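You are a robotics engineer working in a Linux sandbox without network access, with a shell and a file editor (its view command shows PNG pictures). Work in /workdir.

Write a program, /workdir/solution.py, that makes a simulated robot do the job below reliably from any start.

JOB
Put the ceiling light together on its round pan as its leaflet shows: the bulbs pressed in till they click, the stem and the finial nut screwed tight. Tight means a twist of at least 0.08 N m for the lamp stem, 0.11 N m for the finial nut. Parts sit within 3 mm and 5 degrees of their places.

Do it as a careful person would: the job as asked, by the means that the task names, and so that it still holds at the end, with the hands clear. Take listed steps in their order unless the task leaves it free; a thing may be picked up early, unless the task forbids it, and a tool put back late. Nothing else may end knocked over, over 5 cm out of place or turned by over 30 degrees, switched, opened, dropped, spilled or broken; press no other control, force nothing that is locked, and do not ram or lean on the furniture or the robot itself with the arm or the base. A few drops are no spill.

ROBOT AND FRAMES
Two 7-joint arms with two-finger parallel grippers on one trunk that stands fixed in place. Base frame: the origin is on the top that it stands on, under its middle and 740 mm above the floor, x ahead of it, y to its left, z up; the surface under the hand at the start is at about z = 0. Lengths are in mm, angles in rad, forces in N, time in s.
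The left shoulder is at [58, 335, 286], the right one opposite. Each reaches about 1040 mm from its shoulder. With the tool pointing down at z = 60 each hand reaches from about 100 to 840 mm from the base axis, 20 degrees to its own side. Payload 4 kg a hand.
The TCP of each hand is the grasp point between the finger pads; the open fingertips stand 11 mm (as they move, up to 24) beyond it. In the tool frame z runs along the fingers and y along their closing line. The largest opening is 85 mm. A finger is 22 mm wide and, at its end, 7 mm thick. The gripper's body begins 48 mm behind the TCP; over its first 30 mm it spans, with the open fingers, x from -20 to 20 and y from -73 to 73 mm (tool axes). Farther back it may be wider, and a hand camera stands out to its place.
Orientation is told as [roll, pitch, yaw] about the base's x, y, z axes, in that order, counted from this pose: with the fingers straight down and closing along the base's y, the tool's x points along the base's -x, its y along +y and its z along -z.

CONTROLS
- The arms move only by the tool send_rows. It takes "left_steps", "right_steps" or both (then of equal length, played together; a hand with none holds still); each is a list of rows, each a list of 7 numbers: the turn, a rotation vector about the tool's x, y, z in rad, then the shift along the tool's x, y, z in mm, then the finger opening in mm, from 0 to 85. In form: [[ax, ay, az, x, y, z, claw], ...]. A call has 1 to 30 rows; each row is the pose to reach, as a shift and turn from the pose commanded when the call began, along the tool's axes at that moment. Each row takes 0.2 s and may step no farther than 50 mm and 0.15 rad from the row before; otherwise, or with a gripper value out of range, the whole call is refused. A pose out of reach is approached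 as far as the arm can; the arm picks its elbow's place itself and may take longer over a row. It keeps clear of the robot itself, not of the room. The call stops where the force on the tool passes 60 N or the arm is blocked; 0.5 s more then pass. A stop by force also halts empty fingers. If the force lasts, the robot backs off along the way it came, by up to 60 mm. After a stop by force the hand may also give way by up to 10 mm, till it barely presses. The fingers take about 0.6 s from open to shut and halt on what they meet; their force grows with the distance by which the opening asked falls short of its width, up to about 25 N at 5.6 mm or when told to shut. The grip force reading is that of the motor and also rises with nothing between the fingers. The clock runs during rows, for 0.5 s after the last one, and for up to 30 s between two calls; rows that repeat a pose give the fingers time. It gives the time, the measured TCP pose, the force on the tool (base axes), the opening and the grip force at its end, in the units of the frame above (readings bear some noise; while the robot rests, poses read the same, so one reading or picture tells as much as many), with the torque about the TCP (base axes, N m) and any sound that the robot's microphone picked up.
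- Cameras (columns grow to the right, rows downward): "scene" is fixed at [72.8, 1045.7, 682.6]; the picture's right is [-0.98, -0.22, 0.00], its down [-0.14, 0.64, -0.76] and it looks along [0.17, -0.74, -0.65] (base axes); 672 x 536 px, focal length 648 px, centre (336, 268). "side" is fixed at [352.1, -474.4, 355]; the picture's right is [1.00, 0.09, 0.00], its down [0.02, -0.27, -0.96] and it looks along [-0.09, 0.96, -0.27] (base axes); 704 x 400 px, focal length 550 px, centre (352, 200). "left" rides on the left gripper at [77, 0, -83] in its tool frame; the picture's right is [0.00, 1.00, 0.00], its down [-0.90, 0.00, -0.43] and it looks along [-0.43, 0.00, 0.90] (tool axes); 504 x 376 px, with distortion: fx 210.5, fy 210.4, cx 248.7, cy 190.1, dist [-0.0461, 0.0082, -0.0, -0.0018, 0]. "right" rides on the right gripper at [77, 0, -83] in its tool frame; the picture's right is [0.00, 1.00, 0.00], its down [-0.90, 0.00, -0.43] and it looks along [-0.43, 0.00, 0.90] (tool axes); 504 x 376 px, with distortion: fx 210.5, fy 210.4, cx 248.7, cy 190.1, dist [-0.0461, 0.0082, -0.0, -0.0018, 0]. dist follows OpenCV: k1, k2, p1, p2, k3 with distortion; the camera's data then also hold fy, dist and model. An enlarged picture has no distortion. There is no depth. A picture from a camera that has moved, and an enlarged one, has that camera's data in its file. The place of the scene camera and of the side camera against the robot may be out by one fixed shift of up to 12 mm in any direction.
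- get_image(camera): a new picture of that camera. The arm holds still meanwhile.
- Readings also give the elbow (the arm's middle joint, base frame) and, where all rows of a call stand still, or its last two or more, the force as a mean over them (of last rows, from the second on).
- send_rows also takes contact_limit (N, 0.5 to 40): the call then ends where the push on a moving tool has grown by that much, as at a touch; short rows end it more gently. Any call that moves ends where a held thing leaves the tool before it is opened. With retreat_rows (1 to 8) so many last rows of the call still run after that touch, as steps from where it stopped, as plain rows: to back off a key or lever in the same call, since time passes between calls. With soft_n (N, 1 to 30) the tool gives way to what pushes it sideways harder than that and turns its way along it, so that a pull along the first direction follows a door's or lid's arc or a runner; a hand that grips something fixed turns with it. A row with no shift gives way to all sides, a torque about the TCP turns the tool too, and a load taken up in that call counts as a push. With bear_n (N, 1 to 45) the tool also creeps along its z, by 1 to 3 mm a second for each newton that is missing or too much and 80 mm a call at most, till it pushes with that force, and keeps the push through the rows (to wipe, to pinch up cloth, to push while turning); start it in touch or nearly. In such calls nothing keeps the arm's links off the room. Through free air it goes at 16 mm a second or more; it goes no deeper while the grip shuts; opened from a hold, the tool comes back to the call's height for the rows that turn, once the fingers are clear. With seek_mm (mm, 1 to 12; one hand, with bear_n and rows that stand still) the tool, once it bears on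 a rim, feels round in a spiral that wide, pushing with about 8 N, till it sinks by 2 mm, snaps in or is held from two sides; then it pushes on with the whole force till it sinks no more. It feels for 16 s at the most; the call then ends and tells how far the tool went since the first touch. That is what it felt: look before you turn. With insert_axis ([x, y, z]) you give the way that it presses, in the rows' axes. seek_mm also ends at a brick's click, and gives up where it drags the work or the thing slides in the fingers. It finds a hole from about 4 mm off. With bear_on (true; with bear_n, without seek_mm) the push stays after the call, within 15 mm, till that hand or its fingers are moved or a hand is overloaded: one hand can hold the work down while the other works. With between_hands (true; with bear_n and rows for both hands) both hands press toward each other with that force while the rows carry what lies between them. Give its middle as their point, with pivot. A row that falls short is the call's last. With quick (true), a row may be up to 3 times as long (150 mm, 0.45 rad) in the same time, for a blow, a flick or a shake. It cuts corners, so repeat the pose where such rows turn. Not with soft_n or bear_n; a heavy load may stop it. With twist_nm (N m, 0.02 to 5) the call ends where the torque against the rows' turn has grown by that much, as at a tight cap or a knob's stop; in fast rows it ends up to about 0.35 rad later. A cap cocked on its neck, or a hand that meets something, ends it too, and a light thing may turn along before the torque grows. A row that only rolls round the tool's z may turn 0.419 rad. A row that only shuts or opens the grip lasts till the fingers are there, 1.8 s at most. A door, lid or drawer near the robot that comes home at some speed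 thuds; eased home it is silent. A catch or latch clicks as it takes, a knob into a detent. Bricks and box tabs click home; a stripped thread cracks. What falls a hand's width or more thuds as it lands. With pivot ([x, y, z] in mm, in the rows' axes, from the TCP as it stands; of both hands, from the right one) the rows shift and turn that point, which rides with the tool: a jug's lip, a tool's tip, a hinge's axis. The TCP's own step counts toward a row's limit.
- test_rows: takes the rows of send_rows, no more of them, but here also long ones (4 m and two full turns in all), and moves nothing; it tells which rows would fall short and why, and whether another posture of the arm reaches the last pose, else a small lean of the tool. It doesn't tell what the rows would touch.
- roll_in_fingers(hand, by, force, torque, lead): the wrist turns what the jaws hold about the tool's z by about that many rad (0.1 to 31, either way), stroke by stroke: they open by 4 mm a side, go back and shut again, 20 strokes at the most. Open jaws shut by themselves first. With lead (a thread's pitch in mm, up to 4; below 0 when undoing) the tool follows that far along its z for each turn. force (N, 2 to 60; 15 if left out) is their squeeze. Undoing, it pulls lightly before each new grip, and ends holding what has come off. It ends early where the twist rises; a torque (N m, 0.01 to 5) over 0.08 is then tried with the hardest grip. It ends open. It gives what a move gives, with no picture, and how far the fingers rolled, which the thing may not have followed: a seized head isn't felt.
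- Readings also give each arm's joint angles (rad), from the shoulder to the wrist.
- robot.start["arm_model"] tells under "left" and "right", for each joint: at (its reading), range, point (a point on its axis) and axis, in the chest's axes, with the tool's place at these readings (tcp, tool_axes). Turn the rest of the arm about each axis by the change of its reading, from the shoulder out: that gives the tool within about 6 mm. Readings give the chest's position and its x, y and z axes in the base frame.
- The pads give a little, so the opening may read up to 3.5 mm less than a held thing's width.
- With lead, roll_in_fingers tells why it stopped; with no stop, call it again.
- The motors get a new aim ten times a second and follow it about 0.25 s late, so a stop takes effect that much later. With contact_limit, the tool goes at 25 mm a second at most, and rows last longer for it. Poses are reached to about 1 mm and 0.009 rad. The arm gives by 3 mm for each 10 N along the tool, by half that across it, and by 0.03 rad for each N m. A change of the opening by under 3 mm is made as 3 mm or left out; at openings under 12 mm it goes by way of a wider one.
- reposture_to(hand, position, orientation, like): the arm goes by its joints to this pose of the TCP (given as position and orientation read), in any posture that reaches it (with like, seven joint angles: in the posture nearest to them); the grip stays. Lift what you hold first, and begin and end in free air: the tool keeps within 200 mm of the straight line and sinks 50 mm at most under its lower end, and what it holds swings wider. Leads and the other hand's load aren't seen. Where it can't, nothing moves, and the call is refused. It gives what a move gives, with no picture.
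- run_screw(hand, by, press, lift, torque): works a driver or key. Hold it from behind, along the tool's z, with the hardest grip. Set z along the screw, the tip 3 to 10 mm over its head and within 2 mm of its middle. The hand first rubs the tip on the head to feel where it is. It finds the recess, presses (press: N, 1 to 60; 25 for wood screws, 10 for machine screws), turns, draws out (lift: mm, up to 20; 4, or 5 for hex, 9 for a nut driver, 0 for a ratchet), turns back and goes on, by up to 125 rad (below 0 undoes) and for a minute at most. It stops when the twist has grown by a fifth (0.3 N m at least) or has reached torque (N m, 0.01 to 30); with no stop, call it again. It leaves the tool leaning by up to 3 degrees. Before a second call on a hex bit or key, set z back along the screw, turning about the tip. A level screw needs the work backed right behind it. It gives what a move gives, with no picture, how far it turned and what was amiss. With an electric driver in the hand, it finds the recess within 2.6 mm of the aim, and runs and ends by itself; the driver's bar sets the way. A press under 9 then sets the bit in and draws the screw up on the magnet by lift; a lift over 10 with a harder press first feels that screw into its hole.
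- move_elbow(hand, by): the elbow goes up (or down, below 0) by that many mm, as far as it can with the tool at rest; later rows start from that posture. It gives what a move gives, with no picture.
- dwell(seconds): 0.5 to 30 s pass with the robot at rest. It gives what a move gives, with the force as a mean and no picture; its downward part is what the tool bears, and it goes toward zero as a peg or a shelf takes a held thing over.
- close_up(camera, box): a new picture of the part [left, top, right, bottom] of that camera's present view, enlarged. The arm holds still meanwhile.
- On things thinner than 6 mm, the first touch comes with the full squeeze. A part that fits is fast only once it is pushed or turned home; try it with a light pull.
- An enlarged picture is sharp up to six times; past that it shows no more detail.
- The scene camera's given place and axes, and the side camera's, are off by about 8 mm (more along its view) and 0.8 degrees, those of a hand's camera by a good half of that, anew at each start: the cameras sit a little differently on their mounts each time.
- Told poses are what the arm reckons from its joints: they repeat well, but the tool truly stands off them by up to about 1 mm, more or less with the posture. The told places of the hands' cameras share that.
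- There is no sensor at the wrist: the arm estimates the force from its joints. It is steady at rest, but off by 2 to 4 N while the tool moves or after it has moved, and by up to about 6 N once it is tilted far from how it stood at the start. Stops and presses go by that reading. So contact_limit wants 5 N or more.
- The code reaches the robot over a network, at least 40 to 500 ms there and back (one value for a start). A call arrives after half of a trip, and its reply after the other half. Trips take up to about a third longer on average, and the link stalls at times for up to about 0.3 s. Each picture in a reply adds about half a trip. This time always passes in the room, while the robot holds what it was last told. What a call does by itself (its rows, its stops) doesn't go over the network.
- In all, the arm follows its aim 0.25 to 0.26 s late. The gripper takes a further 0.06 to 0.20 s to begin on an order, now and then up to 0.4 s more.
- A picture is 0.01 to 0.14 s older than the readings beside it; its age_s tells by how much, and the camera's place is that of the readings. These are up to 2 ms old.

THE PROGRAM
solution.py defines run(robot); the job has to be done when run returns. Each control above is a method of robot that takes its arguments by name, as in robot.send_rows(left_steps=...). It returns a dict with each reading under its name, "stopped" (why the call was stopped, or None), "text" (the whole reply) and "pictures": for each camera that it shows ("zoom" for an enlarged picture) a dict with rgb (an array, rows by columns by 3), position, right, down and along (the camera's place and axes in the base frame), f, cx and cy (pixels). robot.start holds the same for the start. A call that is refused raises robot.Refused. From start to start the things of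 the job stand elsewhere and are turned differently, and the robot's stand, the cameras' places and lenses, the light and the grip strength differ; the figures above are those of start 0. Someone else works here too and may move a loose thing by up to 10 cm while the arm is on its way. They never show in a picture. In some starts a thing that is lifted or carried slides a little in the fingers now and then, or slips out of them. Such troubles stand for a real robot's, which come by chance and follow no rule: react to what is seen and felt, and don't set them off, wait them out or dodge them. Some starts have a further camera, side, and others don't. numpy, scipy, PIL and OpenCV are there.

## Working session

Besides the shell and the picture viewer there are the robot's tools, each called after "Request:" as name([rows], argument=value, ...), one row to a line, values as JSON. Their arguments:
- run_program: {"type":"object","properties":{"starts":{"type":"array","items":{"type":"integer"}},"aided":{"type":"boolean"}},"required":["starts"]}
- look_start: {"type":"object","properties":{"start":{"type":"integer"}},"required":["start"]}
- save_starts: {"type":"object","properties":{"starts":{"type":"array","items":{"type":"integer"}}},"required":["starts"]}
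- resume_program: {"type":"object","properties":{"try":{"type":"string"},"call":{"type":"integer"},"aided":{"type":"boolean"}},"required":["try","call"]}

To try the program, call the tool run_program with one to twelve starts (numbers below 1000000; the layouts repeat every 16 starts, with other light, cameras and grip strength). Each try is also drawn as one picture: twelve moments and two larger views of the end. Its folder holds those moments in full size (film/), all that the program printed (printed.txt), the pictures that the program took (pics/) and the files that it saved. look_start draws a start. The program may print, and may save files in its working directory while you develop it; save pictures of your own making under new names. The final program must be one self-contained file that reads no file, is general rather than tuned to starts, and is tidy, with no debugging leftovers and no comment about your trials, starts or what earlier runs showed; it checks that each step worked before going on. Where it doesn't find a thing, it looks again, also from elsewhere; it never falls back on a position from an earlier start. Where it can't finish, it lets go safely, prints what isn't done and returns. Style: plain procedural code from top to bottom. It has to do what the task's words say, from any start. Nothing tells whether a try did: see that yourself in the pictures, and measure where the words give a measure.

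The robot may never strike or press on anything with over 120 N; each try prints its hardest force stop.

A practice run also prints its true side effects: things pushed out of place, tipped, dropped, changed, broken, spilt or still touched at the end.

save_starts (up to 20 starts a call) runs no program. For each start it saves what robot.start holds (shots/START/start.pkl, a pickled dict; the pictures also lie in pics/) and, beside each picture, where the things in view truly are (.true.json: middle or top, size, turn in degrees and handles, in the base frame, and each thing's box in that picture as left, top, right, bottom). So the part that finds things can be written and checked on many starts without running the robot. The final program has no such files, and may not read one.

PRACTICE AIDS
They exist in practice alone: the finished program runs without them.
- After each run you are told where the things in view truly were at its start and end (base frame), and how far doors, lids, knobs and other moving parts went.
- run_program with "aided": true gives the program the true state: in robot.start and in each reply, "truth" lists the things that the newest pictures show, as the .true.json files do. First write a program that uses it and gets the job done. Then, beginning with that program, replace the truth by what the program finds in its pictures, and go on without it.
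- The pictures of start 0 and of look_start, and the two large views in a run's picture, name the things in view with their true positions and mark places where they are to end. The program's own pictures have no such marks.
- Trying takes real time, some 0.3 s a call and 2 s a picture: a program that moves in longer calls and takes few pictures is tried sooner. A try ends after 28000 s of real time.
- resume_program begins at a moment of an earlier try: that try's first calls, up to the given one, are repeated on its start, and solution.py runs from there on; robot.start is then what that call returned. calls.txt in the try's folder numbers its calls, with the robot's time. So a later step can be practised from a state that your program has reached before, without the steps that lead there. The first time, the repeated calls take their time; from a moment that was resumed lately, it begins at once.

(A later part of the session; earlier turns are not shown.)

```bash
cd /workdir && cat src/d_calib.py src/e_parts.py src/f_survey.py
```

```text
# ---------------------------------------------------------------- the hand cameras' true mounts

def gripper_outline():
    """Edges of the open pads and of the palm, in the tool frame."""
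    edges = []
    for s in (1, -1):
        edges += [line((-10.8, s * 42.84, -24), (-10.8, s * 42.84, 3), 12),
                  line((-6, s * 42.84, 11.2), (6, s * 42.84, 11.2), 6),
                  line((11.36, s * 44.33, -25), (11.36, s * 44.33, 5), 12),
                  line((11.36, s * 49.4, -25), (11.36, s * 49.4, 5), 12),
                  line((11.36, s * 45.3, -26.48), (11.36, s * 49, -26.48), 4),
                  line((10, s * 45.3, 9.59), (10, s * 48.8, 9.59), 4),
                  line((10.93, s * 8.5, -48.8), (10.93, s * 14.7, -48.8), 8),
                  line((10.93, s * 15.39, -49.3), (10.93, s * 15.39, -51.1), 5),
                  line((10.93, s * 7.07, -49.01), (10.93, s * 0.8, -50.7), 8)]
    return np.vstack(edges)


def gripper_pictures(robot, hand):
    centre, f = LENS[hand]["centre"], LENS[hand]["f"]
    boxes = [(-0.85, 0.05, -0.08, 0.62), (0.06, 0.05, 0.83, 0.62), (-0.4, 0.31, 0.37, 0.88)]
    return [picture_of(robot, hand, np.tile(centre, 2) + f * vec(*box)) for box in boxes]


def measure_mount(hand, views):
    """Sets MOUNT from pictures of the hand's own open fingers; tells whether they fitted."""
    edges, views, pose = gripper_outline(), [dict(view, camera=CAMERA) for view in views], np.eye(4)
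    for step, count, blur in ((1.5, 10, 5.0), (0.5, 4, 2.5)):
        pose = search_part(views, lambda eye: edges, [pose], grid(*[steps(count * step, step)] * 3), blur)[0]
    pose, share = fit_part(views, lambda eye: edges, pose, CAMERA, (5, 5, 5), (0.01, 0.01, 0.01), (8, 6, 4, 3, 2))
    if share > 0.22:
        MOUNT[hand] = inverse(pose) @ CAMERA
    return hand in MOUNT


# ---------------------------------------------------------------- the parts' shapes
# A part's frame has its z along the part's axis and its origin at the lower end. A profile lists heights and radii.

SOCKETS = [43.1 * level(np.radians(120 * k - 90)) for k in range(3)]
SOCKET_TOP = 29.7
BULB = [(10.8, 10.5), *((53.5 + 7.3 * np.sin(a), 10.5 * np.cos(a)) for a in np.linspace(0, np.pi / 2, 7))]
STEM = [(0, 7.6), (13.8, 7.6), (13.8, 5.95), (61, 5.95), (61, 10.7), (85, 10.7), (85, 3.95), (122.5, 3.95), (122.5, 3), (124.2, 3)]
FINIAL = [(0, 11.4), (11, 11.4), (11, 12.9), (23.6, 12.9), (24.55, 9.9), (28.6, 4.27), (33.25, 5.7), (39.1, 1)]
RING = [(0, 21.1), (7, 21.1)]
PAN = [(0, 100), (19.7, 96.3), (19.7, 56), (SOCKET_TOP, 56)]
REFLECTOR = [(0, 74.45), (2, 74.45), (2, 14.5), (40, 14.5)]
DOME = [(0, 88), (20, 87.6), (40, 85.2), (55, 81), (70, 73), (80, 63.4), (90, 46), (98, 19.6), (117.8, 19.6)]


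def flanks(profile, eye, step):
    """Both sides of a turned shape as the eye sees them."""
    edges = [np.zeros((0, 6))]
    for low, high in zip(np.array(profile), np.array(profile[1:])):
        if high[0] > low[0]:
            count = int(np.ceil(norm(high - low) / step))
            h, r = (low + (np.arange(count)[:, None] + 0.5) / count * (high - low)).T
            slope = (high[1] - low[1]) / (high[0] - low[0])
            cosine = (r - slope * (h - eye[2])) / max(norm(eye[:2]), 1e-6)
            h, r, half = h[abs(cosine) < 1], r[abs(cosine) < 1], np.arccos(cosine[abs(cosine) < 1])
            for a in (heading(eye) + half, heading(eye) - half):
                points = np.column_stack([r * np.cos(a), r * np.sin(a), h])
                outward = np.column_stack([np.cos(a), np.sin(a), 0 * a - slope])
                edges.append(np.hstack([points, unit(np.cross(outward, points - eye))]))
    return np.vstack(edges)


def unhidden(edges, profile, eye):
    """The points of the edges that the turned shape doesn't hide from the eye."""
    outline = np.vstack(edges)
    rays = outline[:, None, :3] + unit(eye - outline[:, :3])[:, None] * np.geomspace(0.6, 150, 32)[:, None]
    radii = np.interp(rays[..., 2], *np.transpose(profile), left=0, right=0)
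    return outline[(norm(rays[..., :2]) > radii - 0.2).all(1)]


def slots_outline(eye):
    return np.vstack([rectangle(socket + SOCKET_TOP * EZ, 14.7, 5.53) for socket in SOCKETS] + [circle(96.3, 19.7, 60)])


def pan_outline(eye):
    return np.vstack([rectangle(socket + SOCKET_TOP * EZ, 21.14, 17.11) for socket in SOCKETS] + [slots_outline(eye)])


def reflector_outline(eye):
    holes = [rectangle(socket + 2 * EZ, 22.84, 18.81) for socket in SOCKETS]
    return np.vstack([circle(74.45, 2, 60), circle(14.5, 40, 20), circle(10.7, 40, 20), *holes])


def blade_outline(eye):
    """The edges of a bulb's chamfered blade on those of its faces that are turned to the eye."""
    corners = np.array([[1, 1], [-1, 1], [-1, -1], [1, -1]]) / 2
    tiers = np.array([np.column_stack([corners * size, np.full(4, z)])
                      for size, z in (((11.8, 2.35), 0), ((13.9, 4.75), 2.9), ((13.9, 4.75), 10.8))])
    after = np.roll(tiers, -1, 1)
    front = (np.cross(after - tiers, np.roll(tiers, -1, 0) - tiers) * (eye - tiers)).sum(-1) > 0
    edges = []
    for k in range(4):
        edges += [(tiers[0, k], after[0, k], 7 - 5 * (k % 2), front[0, k] or eye[2] < 0),
                  (tiers[2, k], after[2, k], 5 - 3 * (k % 2), front[1, k]),
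                  *((tiers[j, k], tiers[j + 1, k], 3 + 2 * j, front[j, k] or front[j, k - 1]) for j in (0, 1))]
    return np.vstack([line(a, b, count * int(seen)) for a, b, count, seen in edges])


def crown_outline(eye):
    """The silhouette of a bulb's rounded end, which is half of a flattened ball."""
    ball = frame(53.5 * EZ, np.diag([10.5, 10.5, 7.3]))
    toward = apply(inverse(ball), eye)
    rim = circle(np.sqrt(1 - 1 / dot(toward, toward)), 1 / norm(toward), 40)
    rim = placed(ball @ frame(np.zeros(3), turn(swing(EZ, toward))), rim)
    return rim[rim[:, 2] > 53.5]


def bulb_outline(eye):
    edges = [flanks(BULB[:2], eye, 2), crown_outline(eye), circle(10.5, 10.8, 24), circle(10.5, 26.3, 24), blade_outline(eye)]
    return unhidden(edges, BULB, eye)


def stem_outline(eye):
    """From near by, the sides of the hexagon and of the knurl are left out: they change as the stem turns."""
    sides = [STEM] if norm(eye) > 300 else [STEM[2:4], STEM[6:8]]
    rims = [circle(STEM[k][1], STEM[k][0], count) for k, count in ((0, 16), (2, 16), (5, 30), (6, 12), (9, 16))]
    return unhidden([flanks(side, eye, 3) for side in sides] + rims, STEM, eye)


def finial_outline(eye):
    sides = [FINIAL] if norm(eye) > 250 else [FINIAL[:2], FINIAL[5:]]
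    rims = [circle(FINIAL[k][1], FINIAL[k][0], count) for k, count in ((0, 40), (3, 24), (4, 16), (6, 20))]
    return unhidden([flanks(side, eye, 1.2) for side in sides] + rims, FINIAL, eye)


def ring_outline(eye):
    return unhidden([circle(21.1, 0), circle(21.1, 7), circle(4.77, 7, 16)], RING, eye)


def dome_outline(eye):
    """The edges of the neck and its hole; from far off, the silhouette too."""
    rims = np.array([circle(r, h) for h, r in DOME[:-2]])
    bulge = dot(rims[..., :2] - eye[:2], unit(rims[..., :2])) / (eye[2] - rims[..., 2])
    silhouette = rims[bulge.argmax(0), np.arange(36)] if eye[2] > 350 else rims[0]
    return unhidden([circle(19.6, 117.8), circle(5.54, 117.8), silhouette], DOME, eye)


def leaflet_outline(eye):
    """The sloping sides of a leaflet on its stand, whose origin is the middle of its foot."""
    return np.vstack([line((0, y, 0), (110, y, 190), 30) for y in (-210, 210)] + [line((0, -210, 0), (0, 210, 0), 20)])


# Per kind: its outline and profile, and the least score of a find; gripped upright, its width and how far down the tips go.
PARTS = {"pan": dict(outline=pan_outline, profile=PAN, score=0.36),
         "reflector": dict(outline=reflector_outline, profile=REFLECTOR, score=0.4, width=29, floor=23.5),
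         "dome": dict(outline=dome_outline, profile=DOME, score=0.37, width=39, floor=100),
         "stem": dict(outline=stem_outline, profile=STEM, score=0.3, width=22.5, floor=62),
         "bulb": dict(outline=bulb_outline, profile=[(0, 7), (10.8, 7), *BULB], score=0.3, width=21, floor=34),
         "finial": dict(outline=finial_outline, profile=FINIAL, score=0.33, width=26, floor=11.5),
         "ring": dict(outline=ring_outline, profile=RING, score=0.33, width=42, floor=1)}

# Per kind, heights in the pan's frame: where it comes to rest when set down, above which it can't touch anything, and
# where it waits while the camera looks at the lamp, how far aside. Further, how far above its seat the hand has to
# reach, by how much it may stay above its seat, and how many tries it gets, how far apart.
SEATS = {"reflector": dict(z=8, entry=34, look=100, aside=140, rise=45, high=3.5, tries=12, slack=0.65),
         "bulb": dict(z=18.8, entry=34, look=62, aside=0, rise=45, high=7, tries=6, slack=1.25),
         "stem": dict(z=20, entry=52, look=80, aside=0, rise=60, high=3.5, tries=10, slack=0.9),
         "dome": dict(z=8, entry=52, look=170, aside=210, rise=150, high=3.5, tries=10, slack=1.2),
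         "ring": dict(z=126, entry=145, look=200, aside=0, rise=60, high=7.5, tries=10, slack=0.9),
         "finial": dict(z=139, entry=145, look=175, aside=0, rise=36, high=3.5, tries=10, slack=0.8)}

# Per kind that is screwed on: the twist to tighten it with, the least turn that this takes, and its height then.
SCREWED = {"stem": dict(torque=0.15, turn=12, z=16), "finial": dict(torque=0.18, turn=22, z=134)}


def length_of(kind):
    return PARTS[kind]["profile"][-1][0]


def radius_of(kind):
    return max(radius for _, radius in PARTS[kind]["profile"])


def middle(kind, pose):
    return apply(pose, length_of(kind) / 2 * EZ)


def surface(profile, step):
    """Points all over a turned shape."""
    corners = np.array([(profile[0][0], 0), *profile, (profile[-1][0], 0)], float)
    rings = np.vstack([np.linspace(a, b, int(norm(b - a) / step) + 2) for a, b in zip(corners, corners[1:])])
    return np.vstack([circle(r, h, int(6.3 * r / step) + 4)[:, :3] for h, r in rings])


def lying(position, toward, dip=0.0):
    """The pose of a part that lies with its axis along the heading, dipping by an angle."""
    return frame(position, np.array([np.cross(EZ, level(toward)), EZ, level(toward)]).T @ turn(EX * dip))


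def standing(position, yaw=0.0):
    return frame(position, turn(EZ * yaw))


def rolled(pose, angle):
    return pose @ frame(np.zeros(3), turn(EZ * angle))


def tip_of(width):
    """How far the fingertips stand beyond the TCP."""
    return 24.2 - 13 * ((width / 2 - 5) / 37.5) ** 2


# ---------------------------------------------------------------- finding things on the table
# The plan is a grid of cells on the table: its rows run along x, its columns along y.

CELL = 2.0
CORNER = np.array([-100.0, -960.0])
PLAN = (460, 1000)


def plan_to_pixels(view, z):
    cells = [[0, CELL, CORNER[0]], [CELL, 0, CORNER[1]], [0, 0, z], [0, 0, 1]]
    lens = [[view["f"], 0, view["centre"][0]], [0, view["f"], view["centre"][1]], [0, 0, 1]]
    return lens @ inverse(view["camera"])[:3] @ cells


def on_plan(view, image, z):
    return cv2.warpPerspective(image, plan_to_pixels(view, z), PLAN[::-1], flags=cv2.WARP_INVERSE_MAP | cv2.INTER_LINEAR)


def cells_of(points):
    cells = np.clip(np.rint((points[..., :2] - CORNER) / CELL).astype(int), 0, np.array(PLAN) - 1)
    return cells[..., 0], cells[..., 1]


def mean_plan(views, z, layer_of):
    """The mean over the views of layer_of(the view's colours and tints as they fall on the plan at height z)."""
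    total, count = 0, np.zeros(PLAN, np.float32)
    for view in views:
        seen = cv2.erode(on_plan(view, np.ones(view["colour"].shape[:2], np.uint8), z), np.ones((5, 5)))
        total = total + np.atleast_3d(layer_of(view)) * seen[..., None]
        count += seen
    return total / np.maximum(count, 1)[..., None]


def add_table_colour(views):
    """Notes in each view the colour that the table has for its camera."""
    for hand in {view["hand"] for view in views}:
        own = [view for view in views if view["hand"] == hand]
        logs = np.log(np.vstack([view["colour"][::6, ::6].reshape(-1, 3) for view in own]) + 4)
        table = np.median(logs[logs.mean(1) > np.quantile(logs.mean(1), 0.4)], 0)
        for view in own:
            view["table"] = table


def tints(view):
    """Per pixel, how much lighter, warmer and greener than the table it is."""
    return cv2.transform(np.log(view["colour"] + 4) - view["table"], np.array([[1 / 3, 1 / 3, 1 / 3], [1, 0, -1], [-0.6, 1, -0.4]]))


def edge_plan(views, z):
    return mean_plan(views, z, lambda view: edge_directions(on_plan(view, view["colour"], z)))


def match_plan(edges, outline):
    """Per cell, how well the plan's edges agree with a level outline about it."""
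    half = np.ceil(abs(outline[:, :2]).max(0) / CELL).astype(int) + 4
    kernel = np.zeros((*(2 * half + 1), 2), np.float32)
    angle = 2 * np.arctan2(-outline[:, 4], outline[:, 3])
    np.add.at(kernel, tuple((np.rint(outline[:, :2] / CELL).astype(int) + half).T), np.stack([np.cos(angle), np.sin(angle)], 1))
    kernel = cv2.GaussianBlur(kernel, (0, 0), 0.8) / len(outline)
    return sum(cv2.filter2D(edges[..., k], -1, kernel[..., k], borderType=cv2.BORDER_CONSTANT) for k in (0, 1))


def blob_plan(layer, radius):
    """Per cell, how much a round patch about it stands out from its surroundings."""
    return cv2.GaussianBlur(layer, (0, 0), 0.6 * radius / CELL) - cv2.GaussianBlur(layer, (0, 0), 1.8 * radius / CELL)


def peaks(score, count, gap):
    """The places of the highest scores, a gap apart."""
    score, places = score.copy(), []
    for _ in range(count):
        row, column = np.unravel_index(score.argmax(), PLAN)
        places.append(vec(*(CORNER + CELL * vec(row, column)), 0))
        cv2.circle(score, (int(column), int(row)), int(gap / CELL), float(score.min()), -1)
    return places


def views_of(views, point, count=6):
    """The views that show the point, the nearest first."""
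    showing = [view for view in views if inside(view, project(view, point), 12)]
    return sorted(showing, key=lambda view: norm(view["camera"][:3, 3] - point))[:count]


def all_round(count):
    return np.arange(count) * 2 * np.pi / count


def hints(kind, views):
    """Per cell, a sign of a part of that kind; and the ways in which it may rest with that sign at the origin."""
    if kind == "bulb":
        tint = mean_plan(views, 12, lambda view: np.clip(on_plan(view, tints(view), 12), -0.8, 0.8))
        return blob_plan(0.5 * tint[..., 0] + tint[..., 1] + 3 * tint[..., 2], 12), \
            [lying(10.5 * EZ, a) @ frame(-43 * EZ) for a in all_round(24)]
    if kind == "finial":
        tint = mean_plan(views, 12, lambda view: np.clip(on_plan(view, tints(view), 12), -1.2, 0))
        rests = [lying(z * EZ, a, dip) @ frame(-15 * EZ) for z, dip in ((12.6, 0), (15.5, 0.65)) for a in all_round(24)]
        return blob_plan(-tint[..., 0], 14), rests + [np.eye(4)]
    if kind == "dome":
        tint = mean_plan(views, 50, lambda view: np.clip(on_plan(view, tints(view), 50), 0, 0.4))
        neck = np.vstack([circle(19.6, 0, 200), circle(5.54, 0, 200)])
        return 3 * blob_plan(tint[..., 0], 70) + match_plan(edge_plan(views, 118), neck), [np.eye(4)]
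    z, radius, foot, turns = {"pan": (19.7, 96.3, 0, 90), "reflector": (2, 74.45, 0, 72), "ring": (7, 21.1, 0, 1),
                              "stem": (91, 10.7, 6, 1)}[kind]
    return match_plan(edge_plan(views, z), circle(radius, 0, 400)), [standing(foot * EZ, a) for a in all_round(turns)]


def right_colour(kind, pose, views):
    """Bulbs are pale yellow, the stem is steel, the ring and the nut are dark bronze."""
    radius, z, low, high = {"bulb": (4, 43, (-0.3, -1, 0), (9, 0.7, 1)), "stem": (3, 68, (-9, -1, -1), (9, 0.5, 0.08)),
                            "finial": (5, 14, (-9, 0.03, -1), (-0.25, 0.55, 0.08)),
                            "ring": (17, 7, (-9, 0.03, -1), (-0.25, 0.55, 0.08))}.get(kind, (0, 0, -9, 9))
    spots = apply(pose, circle(radius, z, 12)[:, :3])
    tint = np.median(np.vstack([sample(tints(view), project(view, spots)) for view in views]), 0)
    return ((low < tint) & (tint < high)).all()


def find(kind, views, allowed):
    """Poses where a part of that kind seems to rest, each with a score, the likeliest first."""
    signs, poses = hints(kind, views)
    outline_of, found = lamp_outline if kind == "pan" else PARTS[kind]["outline"], []
    for place in peaks(np.where(allowed, signs, signs.min()), 3 if len(poses) > 60 else 10, 20):
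        near = views_of(views, place + poses[0][2, 3] * EZ + (kind in ("dome", "stem")) * 80 * EZ)
        if near:
            pose, _ = search_part(near, outline_of, [shifted(pose, place) for pose in poses],
                                  grid(steps(4, 2), steps(4, 2), [0, 4, 8]), 2.0)
            upright = pose[2, 2] > 0.7
            about = frame(pose[:3, 3]) if upright else pose @ frame(25 * EZ)
            spin = (0, 0, 0.05) if upright else (0.1, 0.1, 0)
            pose, _ = fit_part(near, outline_of, pose, about, (3, 3, 3), spin, (4, 3, 2))
            if right_colour(kind, pose, near):
                found.append(search_part(near, outline_of, [pose], np.zeros((1, 3)), 1.0))
    return sorted(found, key=lambda item: -item[1])


def find_leaflets(views):
    edges, yaws, found = edge_plan(views, 0), steps(0.12, 0.015), []
    foot = line((0, -210, 0), (0, 210, 0), 400)
    scores = np.array([match_plan(edges, placed(standing(np.zeros(3), yaw), foot)) for yaw in yaws])
    for place in peaks(scores.max(0), 16, 60):
        pose = standing(place, yaws[scores[(slice(None), *cells_of(place))].argmax()])
        near = [view for view in views if inside(view, project(view, placed(pose, foot)[::20, :3])).any()]
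        found.append(search_part(near, leaflet_outline, [pose], grid(steps(4, 2), steps(60, 2), [0]) @ pose[:3, :3].T, 1.5))
    return [pose for pose, score in found
            if score > 0.57 and all(score >= rival or norm(pose[:3, 3] - other[:3, 3]) > 300 for other, rival in found)]
```

```bash
cd /workdir && cat src/g_world.py src/h_plan.py src/j_run.py
```

```text
# ---------------------------------------------------------------- the map of the table

def seen_of(solids, occluders, eye):
    """The edges of the solids (kind, pose) that neither they nor the occluders hide from the eye."""
    edges = np.vstack([placed(pose, PARTS[kind]["outline"](apply(inverse(pose), eye))) for kind, pose in solids])
    for kind, pose in occluders:
        edges = placed(pose, unhidden([placed(inverse(pose), edges)], PARTS[kind]["profile"], apply(inverse(pose), eye)))
    return edges


def lamp_outline(eye):
    return seen_of([("pan", np.eye(4))] + FITTED, FITTED, eye)


def part_points(kind, pose):
    return apply(pose, surface(PARTS[kind]["profile"], 1.5))


def lamp_points():
    return [part_points(kind, ROOM["pan"] @ seat) for kind, seat in [("pan", np.eye(4))] + FITTED]


def leaflet_points(pose):
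    points = grid(np.arange(0, 195, 1.5), steps(212, 1.5), [0.0])
    points[:, 2] = np.minimum(265, 5 + 1.755 * points[:, 0])
    return apply(pose, points)


def trunk_points():
    column = surface([(0, 50), (340, 50)], 1.9)
    return [column + shoulder(hand) * vec(1, 1, 0) for hand in HANDS] + [column]


def raised(heights, solids):
    heights = heights.copy()
    for points in solids:
        np.maximum.at(heights, cells_of(points), points[:, 2])
    return cv2.morphologyEx(heights, cv2.MORPH_CLOSE, np.ones((2, 2)))


def swollen(heights, margin):
    return cv2.dilate(heights, cv2.getStructuringElement(cv2.MORPH_ELLIPSE, [2 * round(margin / CELL) + 1] * 2))


def heights_without(thing=None):
    """The height of what stands on each cell."""
    if "clutter" not in ROOM:
        return np.zeros(PLAN, np.float32)
    return raised(ROOM["clutter"], lamp_points() + [part_points(*other.values()) for other in LOOSE if other is not thing])


def clutter_heights(views, known):
    """Heights of what looks unlike the table from every side and is none of the known solids."""
    for view in views:
        tint, unknown = tints(view), np.ones(view["colour"].shape[:2], np.uint8)
        for points in known:
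            pixels = np.clip(project(view, points[::len(points) // 2000 + 1]), -9999, 9999)
            cv2.fillConvexPoly(unknown, cv2.convexHull(pixels.astype(np.int32)), 0)
        sharp = cv2.morphologyEx(tint[..., 0], cv2.MORPH_GRADIENT, np.ones((3, 3))) > 0.25
        odd = ((norm(tint[..., 1:] * vec(1, 2)) > 0.25) | (tint[..., 0] < -0.85) | sharp).astype(np.uint8)
        odd, unknown = cv2.morphologyEx(odd, cv2.MORPH_CLOSE, np.ones((9, 9))), cv2.erode(unknown, np.ones((11, 11)))
        view["odd"] = np.dstack([odd * unknown, unknown])
    levels, slices = (2, 8, 14, 20, 27, 35, 45, 60, 80, 100), []
    for z in levels[:-1]:
        odd, unknown = mean_plan(views, z, lambda view: on_plan(view, np.float32(view["odd"]), z)).transpose(2, 0, 1)
        slices.append(odd > 0.85 * unknown + 0.02)
    heights, labels = np.zeros(PLAN, np.float32), cv2.connectedComponents(slices[0].astype(np.uint8))[1]
    for solid, top in zip(np.logical_and.accumulate(slices), levels[1:]):
        narrowed = cv2.erode((slices[0] & ~solid).astype(np.uint8), np.ones((4, 4)))    # a thing ends where it narrows
        heights[solid & ~np.isin(labels, labels[narrowed > 0])] = top
    lightness = mean_plan(views, 0, lambda view: on_plan(view, tints(view)[..., 0], 0))[100:300, :, 0]
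    heights[:, np.quantile(lightness, 0.7, axis=0) < -0.5] = 8                          # beyond the table's edge
    return cv2.erode(heights, np.ones((3, 3)))


def best_finds(kind, views, count, allowed):
    """Up to count good finds of that kind that don't overlap."""
    poses = []
    for pose, score in find(kind, views, allowed):
        if score > PARTS[kind]["score"] and all(norm(middle(kind, pose) - middle(kind, other)) > 19 for other in poses):
            poses.append(pose)
    return poses[:count]


def find_pan(views):
    poses = best_finds("pan", views, 1, np.ones(PLAN, bool))
    if not poses:
        raise Trouble("the pan wasn't seen")
    ROOM.update(pan=at_height(poses[0], ROOM["pan"][2, 3]) if FITTED else poses[0], lost=False)


def map_table(views, wanted):
    """Finds the pan, the wanted parts and whatever else is in the way."""
    find_pan(views)
    fixed, LOOSE[:] = trunk_points() + [leaflet_points(pose) for pose in find_leaflets(views)], []
    for kind in sorted(set(wanted), key=list(PARTS).index):
        taken = [part_points(*thing.values()) for thing in LOOSE if (kind, thing["kind"]) != ("ring", "bulb")]
        allowed = raised(np.zeros(PLAN, np.float32), fixed + taken + lamp_points()[1:]) < (4 if kind == "ring" else 15)
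        LOOSE.extend({"kind": kind, "pose": pose} for pose in best_finds(kind, views, wanted.count(kind), allowed))
    known = fixed + lamp_points() + [part_points(*thing.values()) for thing in LOOSE]
    ROOM["clutter"] = raised(clutter_heights(views, known), fixed)


# ---------------------------------------------------------------- choosing hands, grips and ways

LEANS = (0, 0.12, -0.12, 0.25, -0.25, 0.42, -0.42, 0.62, -0.62)
# Per kind that may lie: its axis's height then, and the places along it for the pads, each with the width there.
LYING = {"bulb": dict(rest=10.5, anchors={21: 21, 32: 21, 44: 21, 54: 21}),
         "finial": dict(rest=12.6, anchors={-2: 23, 12: 26}),
         "stem": dict(rest=9.5, anchors={46: 12})}


def hand_points(width):
    """Points on the gripper, its camera and the wrist, in the tool frame."""
    w, t, points = width / 2, tip_of(width), []
    for low, high in (((-6, w, t - 3), (6, w + 7, t)), ((-11, w, t - 37), (11, w + 7, t - 3)), ((-8, w, t - 42), (8, w + 13, t - 7)),
                      ((-14, w, t - 56), (14, w + 31, t - 42)), ((-20, 0, -100), (20, 70, -52)), ((-38, 0, -200), (38, 38, -100)),
                      ((-57, 0, -122), (-32, 15, -84)), ((62, 0, -116), (98, 15, -84)), ((35, 0, -175), (78, 48, -135)),
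                      ((-50, 0, -360), (50, 50, -200))):
        counts = (vec(*high) - low) / (7 + (t - high[2]) / 8)
        points.append(grid(*[np.linspace(a, b, int(count) + 2) for a, b, count in zip(low, high, counts)]))
    points = np.vstack(points)
    return np.vstack([points, points * vec(1, -1, 1)])


def overlap(heights, poses, points, margins=0):
    """For each pose, how deep the points (lowered by their margins) reach into the heights."""
    spots = points @ poses[:, :3, :3].transpose(0, 2, 1) + poses[:, None, :3, 3]
    return (heights[cells_of(spots)] + margins - spots[..., 2]).max(1)


def strain(hand, poses, rise=45):
    """The cost of each pose for the arm, with a straight way down to it from that much higher."""
    least = np.minimum(ease(hand, poses), ease(hand, shifted(poses, rise * EZ)))
    return np.where(least >= 0, 1.5 * (1 - least) ** 2, np.inf) + 0.05 * abs(lean_and_twist(hand, poses)[1])


def cost(hand, poses, widths, heights, rise=45):
    """The cost of each pose for the arm, for the room that the opened hand has there and for earlier failures there."""
    flat, widths = poses.reshape(-1, 4, 4), np.broadcast_to(widths, poses.shape[:-2]).ravel()
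    total, tight, loose = strain(hand, flat, rise), swollen(heights, 2), swollen(heights, 8)
    for width in np.unique(widths):
        points = hand_points(width + PLAY)
        margins = np.clip(-points[:, 2] / 5, 0, 14)
        for some in np.array_split(np.flatnonzero(np.isfinite(total) & (widths == width)), len(total) // 2000 + 1):
            deep, near = overlap(tight, flat[some], points, margins / 3), overlap(loose, flat[some], points, margins)
            total[some] += np.where(deep > 0, 8 + deep / 2, 0) + np.clip(near / 10, 0, 1.2)
    for missed in MISSED:
        offsets = inverse(missed) @ flat
        total += 3 * ((norm(offsets[:, :3, 3]) < 15) & (abs(offsets[:, 1, 1]) > 0.9))
    return total.reshape(poses.shape[:-2])


def is_lying(pose):
    return pose[2, 2] < 0.8


def levelled(pose):
    """The pose; if the part lies, rolled so that its x is level."""
    return rolled(pose, np.arctan2(-pose[2, 0], pose[2, 1])) if is_lying(pose) else pose


def upright_grips(kind):
    """Tool poses in the part's frame for a grip along its axis, what each costs, and the width gripped."""
    grips, part = [], PARTS[kind]
    for lean, side in grid(LEANS[:1 if kind in SCREWED else None], all_round(24)):
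        x = np.clip(18 * lean, -7, 7)
        tips = pointing_down((part["floor"] + (11 - abs(x)) * abs(np.sin(lean))) * EZ, side, lean)
        grips.append((tips @ frame(-vec(x, 0, tip_of(part["width"]))), 2.5 * abs(lean), part["width"]))
    return [np.array(column) for column in zip(*grips)]


def lying_grips(kind):
    """The same for a lying part, across it or end to end; the first grip is the one for handing it over."""
    grips, part, length = [], LYING[kind], length_of(kind)
    holds = [(anchor, side, width, 0) for anchor, width in part["anchors"].items() for side in (np.pi, 0)]
    holds += [(length / 2, side, length, 1) for side in (np.pi / 2, -np.pi / 2) if length < 70]
    for anchor, side, width, extra in holds:
        for lean in LEANS:
            tips = pointing_down(vec(anchor, 0, 1.7 - part["rest"] + 9 * abs(np.sin(lean))), side, lean)
            grips.append((inverse(lying(np.zeros(3), 0)) @ backed(tips, tip_of(width)), extra + 2.5 * abs(lean), width))
    return [np.array(column) for column in zip(*grips)]


def seats(kind):
    """The poses in the pan's frame where the part may go."""
    z = SEATS[kind]["z"] * EZ
    if kind == "bulb":
        free = [socket for socket in SOCKETS if all(norm(socket[:2] - seat[:2, 3]) > 9 for _, seat in FITTED)]
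        return np.array([standing(socket + z, yaw) for socket in free for yaw in all_round(2)])
    return np.array([standing(z, yaw) for yaw in all_round(1 if kind == "reflector" else 24)])


def seat_costs(hand, kind, grips, heights):
    """For each seat and each grip, the cost of putting the part there."""
    rise = SEATS[kind]["rise"]
    return cost(hand, ROOM["pan"] @ seats(kind)[:, None] @ grips, PARTS[kind]["width"], heights, rise)


def room_around(heights, places):
    """How far the bare table reaches around each place."""
    return cv2.distanceTransform((heights < 1).astype(np.uint8), cv2.DIST_L2, 5)[cells_of(places)] * CELL


def free_spots(kind, pose, heights):
    """Poses in which the part can be put down on bare table."""
    places = grid(np.arange(180.0, 480, 10), steps(420, 10), [0])
    spare = room_around(heights, places) - max(radius_of(kind), length_of(kind) / 2 * is_lying(pose))
    best = [np.argmax(np.where(abs(places[:, 1] - y) < 50, np.minimum(spare, 45) - abs(places[:, 0] - 330) / 20, -99))
            for y in steps(400, 100)]
    places = [places[k] for k in best if spare[k] > 12]
    if is_lying(pose):
        return [backed(lying(place + LYING[kind]["rest"] * EZ, a), length_of(kind) / 2) for place in places for a in all_round(12)]
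    return [standing(place, a) for place in places + [pose[:3, 3]] * int(pose[2, 3] < 3) for a in all_round(12)]


def handier_place(hand):
    """The small shift of the pan, over bare table, that lets a hand stand plumb over it at ease; mostly none."""
    shifts = np.array([np.zeros(3)] + [radius * level(a) for radius in (20, 30, 38) for a in all_round(24)])
    grips, total = upright_grips("stem")[0], []
    stems = [thing["pose"] @ grips for thing in LOOSE if thing["kind"] == "stem"]
    for arm in HANDS:
        relay = 2.5 * any(np.isinf(strain(arm, stem)).all() for stem in stems)
        total.append([relay + strain(arm, shifted(ROOM["pan"] @ seats("stem")[0] @ grips, shift), 60).min() for shift in shifts])
    heights = raised(ROOM["clutter"], [part_points(*thing.values()) for thing in LOOSE])
    possible = room_around(heights, ROOM["pan"][:3, 3] + shifts) > radius_of("pan") + 4
    possible &= ease(hand, np.array([shifted(AIM[hand], shift) for shift in shifts])) > 0
    return shifts[np.argmin(np.where(possible | (norm(shifts) == 0), np.min(total, 0) + norm(shifts) / 40, np.inf))]


def plan(thing):
    """The cost, hand, grip and width for taking the part, and the spot to put it first if it can't be fitted from there."""
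    kind, pose, heights = thing["kind"], thing["pose"], heights_without(thing)
    grips, extra, widths = upright_grips(kind)
    onward = np.array([seat_costs(hand, kind, grips, heights).min(0) + extra for hand in HANDS])
    if is_lying(pose):
        (grips, extra, widths), pose = lying_grips(kind), levelled(pose)
        onward = np.where(np.arange(len(grips)) == 0, onward.min(1)[::-1, None], np.inf)
    here = np.array([cost(hand, pose @ grips, widths, heights) for hand in HANDS])
    total, spots = [here + onward], []
    if total[0].min() > 2:
        spots = free_spots(kind, pose, heights)
    if spots:
        there = np.array([cost(hand, np.array(spots)[:, None] @ grips, widths, heights) for hand in HANDS]).transpose(1, 0, 2)
        total += list(2.5 + here + extra + there + (there + onward).min((1, 2), keepdims=True))
    way, hand, grip = np.unravel_index(np.argmin(total), np.shape(total))
    return np.min(total), HANDS[hand], grips[grip], widths[grip], ([None] + spots)[way]


# ---------------------------------------------------------------- the job

ORDER = ["reflector", "bulb", "bulb", "bulb", "stem", "dome", "ring", "finial"]
NAMES = {"stem": "lamp stem", "dome": "dome shade", "ring": "trim ring", "finial": "finial nut"}


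def begin(robot):
    take_readings(robot.start)
    for hand in HANDS:
        picture = robot.start["pictures"][hand]
        AIM[hand], CLAW[hand] = told(hand), 85.0
        LENS[hand] = {"size": vec(*picture["rgb"].shape[1::-1]), "centre": vec(picture["cx"], picture["cy"]), "f": picture["f"]}


def back_off(robot):
    """Draws both hands clear of the work and parks those that are empty."""
    if len(LOAD) > 1:
        giver = next(iter(LOAD))
        let_go(robot, giver, -60 * AIM[giver][:3, 2])
    for hand in HANDS:
        if hand not in LOAD and CLAW[hand] < 1:
            set_claw(robot, hand, 30)
        if AIM[hand][2, 3] < 290:
            away = -AIM[hand][:3, 2] if hand not in LOAD and AIM[hand][2, 3] > 200 else EZ
            play(robot, hand, way_to(hand, shifted(AIM[hand], 60 * away)))
        if hand not in LOAD:
            park(robot, hand)


def take_stock(robot, setbacks):
    """Backs off and looks at the table anew. A bulb is gripped afresh; a part that keeps giving trouble is put down."""
    back_off(robot)
    for hand in HANDS:
        if hand not in MOUNT:
            calibrate(robot, hand)
    for hand in list(LOAD):
        if LOAD[hand]["kind"] == "bulb" and not held_across(hand):
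            hand_back(robot, hand)
    if LOAD and setbacks % 3 == 0:
        put_down(robot, next(iter(LOAD)))
    shift = 30 * level(2.2 * setbacks) * (setbacks > 0)
    if not LOAD:
        map_table(survey(robot, shift), ORDER[len(FITTED):])
    elif ROOM.get("lost"):
        find_pan(survey(robot, shift))


def work(robot):
    """Does the next thing that the job needs."""
    holder = next(iter(LOAD), None)
    if holder is None:
        hand, spot = pick(robot, ORDER[len(FITTED)])
        if spot is not None:
            put_down(robot, hand, spot)
    elif held_across(holder):
        hand_over(robot, holder)
    else:
        fit_load(robot, holder)


def finish(robot):
    """Leaves the hands empty and clear, and tells what isn't done."""
    for _ in range(3):
        with suppress(Trouble, robot.Refused):
            back_off(robot)
            if not LOAD:
                break
            put_down(robot, next(iter(LOAD)))
    if len(FITTED) < len(ORDER):
        print("Not fitted:", ", ".join(NAMES.get(kind, kind) for kind in ORDER[len(FITTED):]))


def run(robot):
    begin(robot)
    setbacks, turns, unsure = 0, 0, True
    while len(FITTED) < len(ORDER) and setbacks < 9 and turns < 24 and NOW["t"] < TIME_LIMIT:
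        done, turns = len(FITTED), turns + 1
        try:
            if unsure:
                take_stock(robot, setbacks)
            unsure = False
            work(robot)
        except (Trouble, robot.Refused) as trouble:
            print("Setback:", trouble)
            setbacks, unsure = setbacks + 1, True
        if len(FITTED) > done:
            setbacks, turns = 0, 0
    finish(robot)
```

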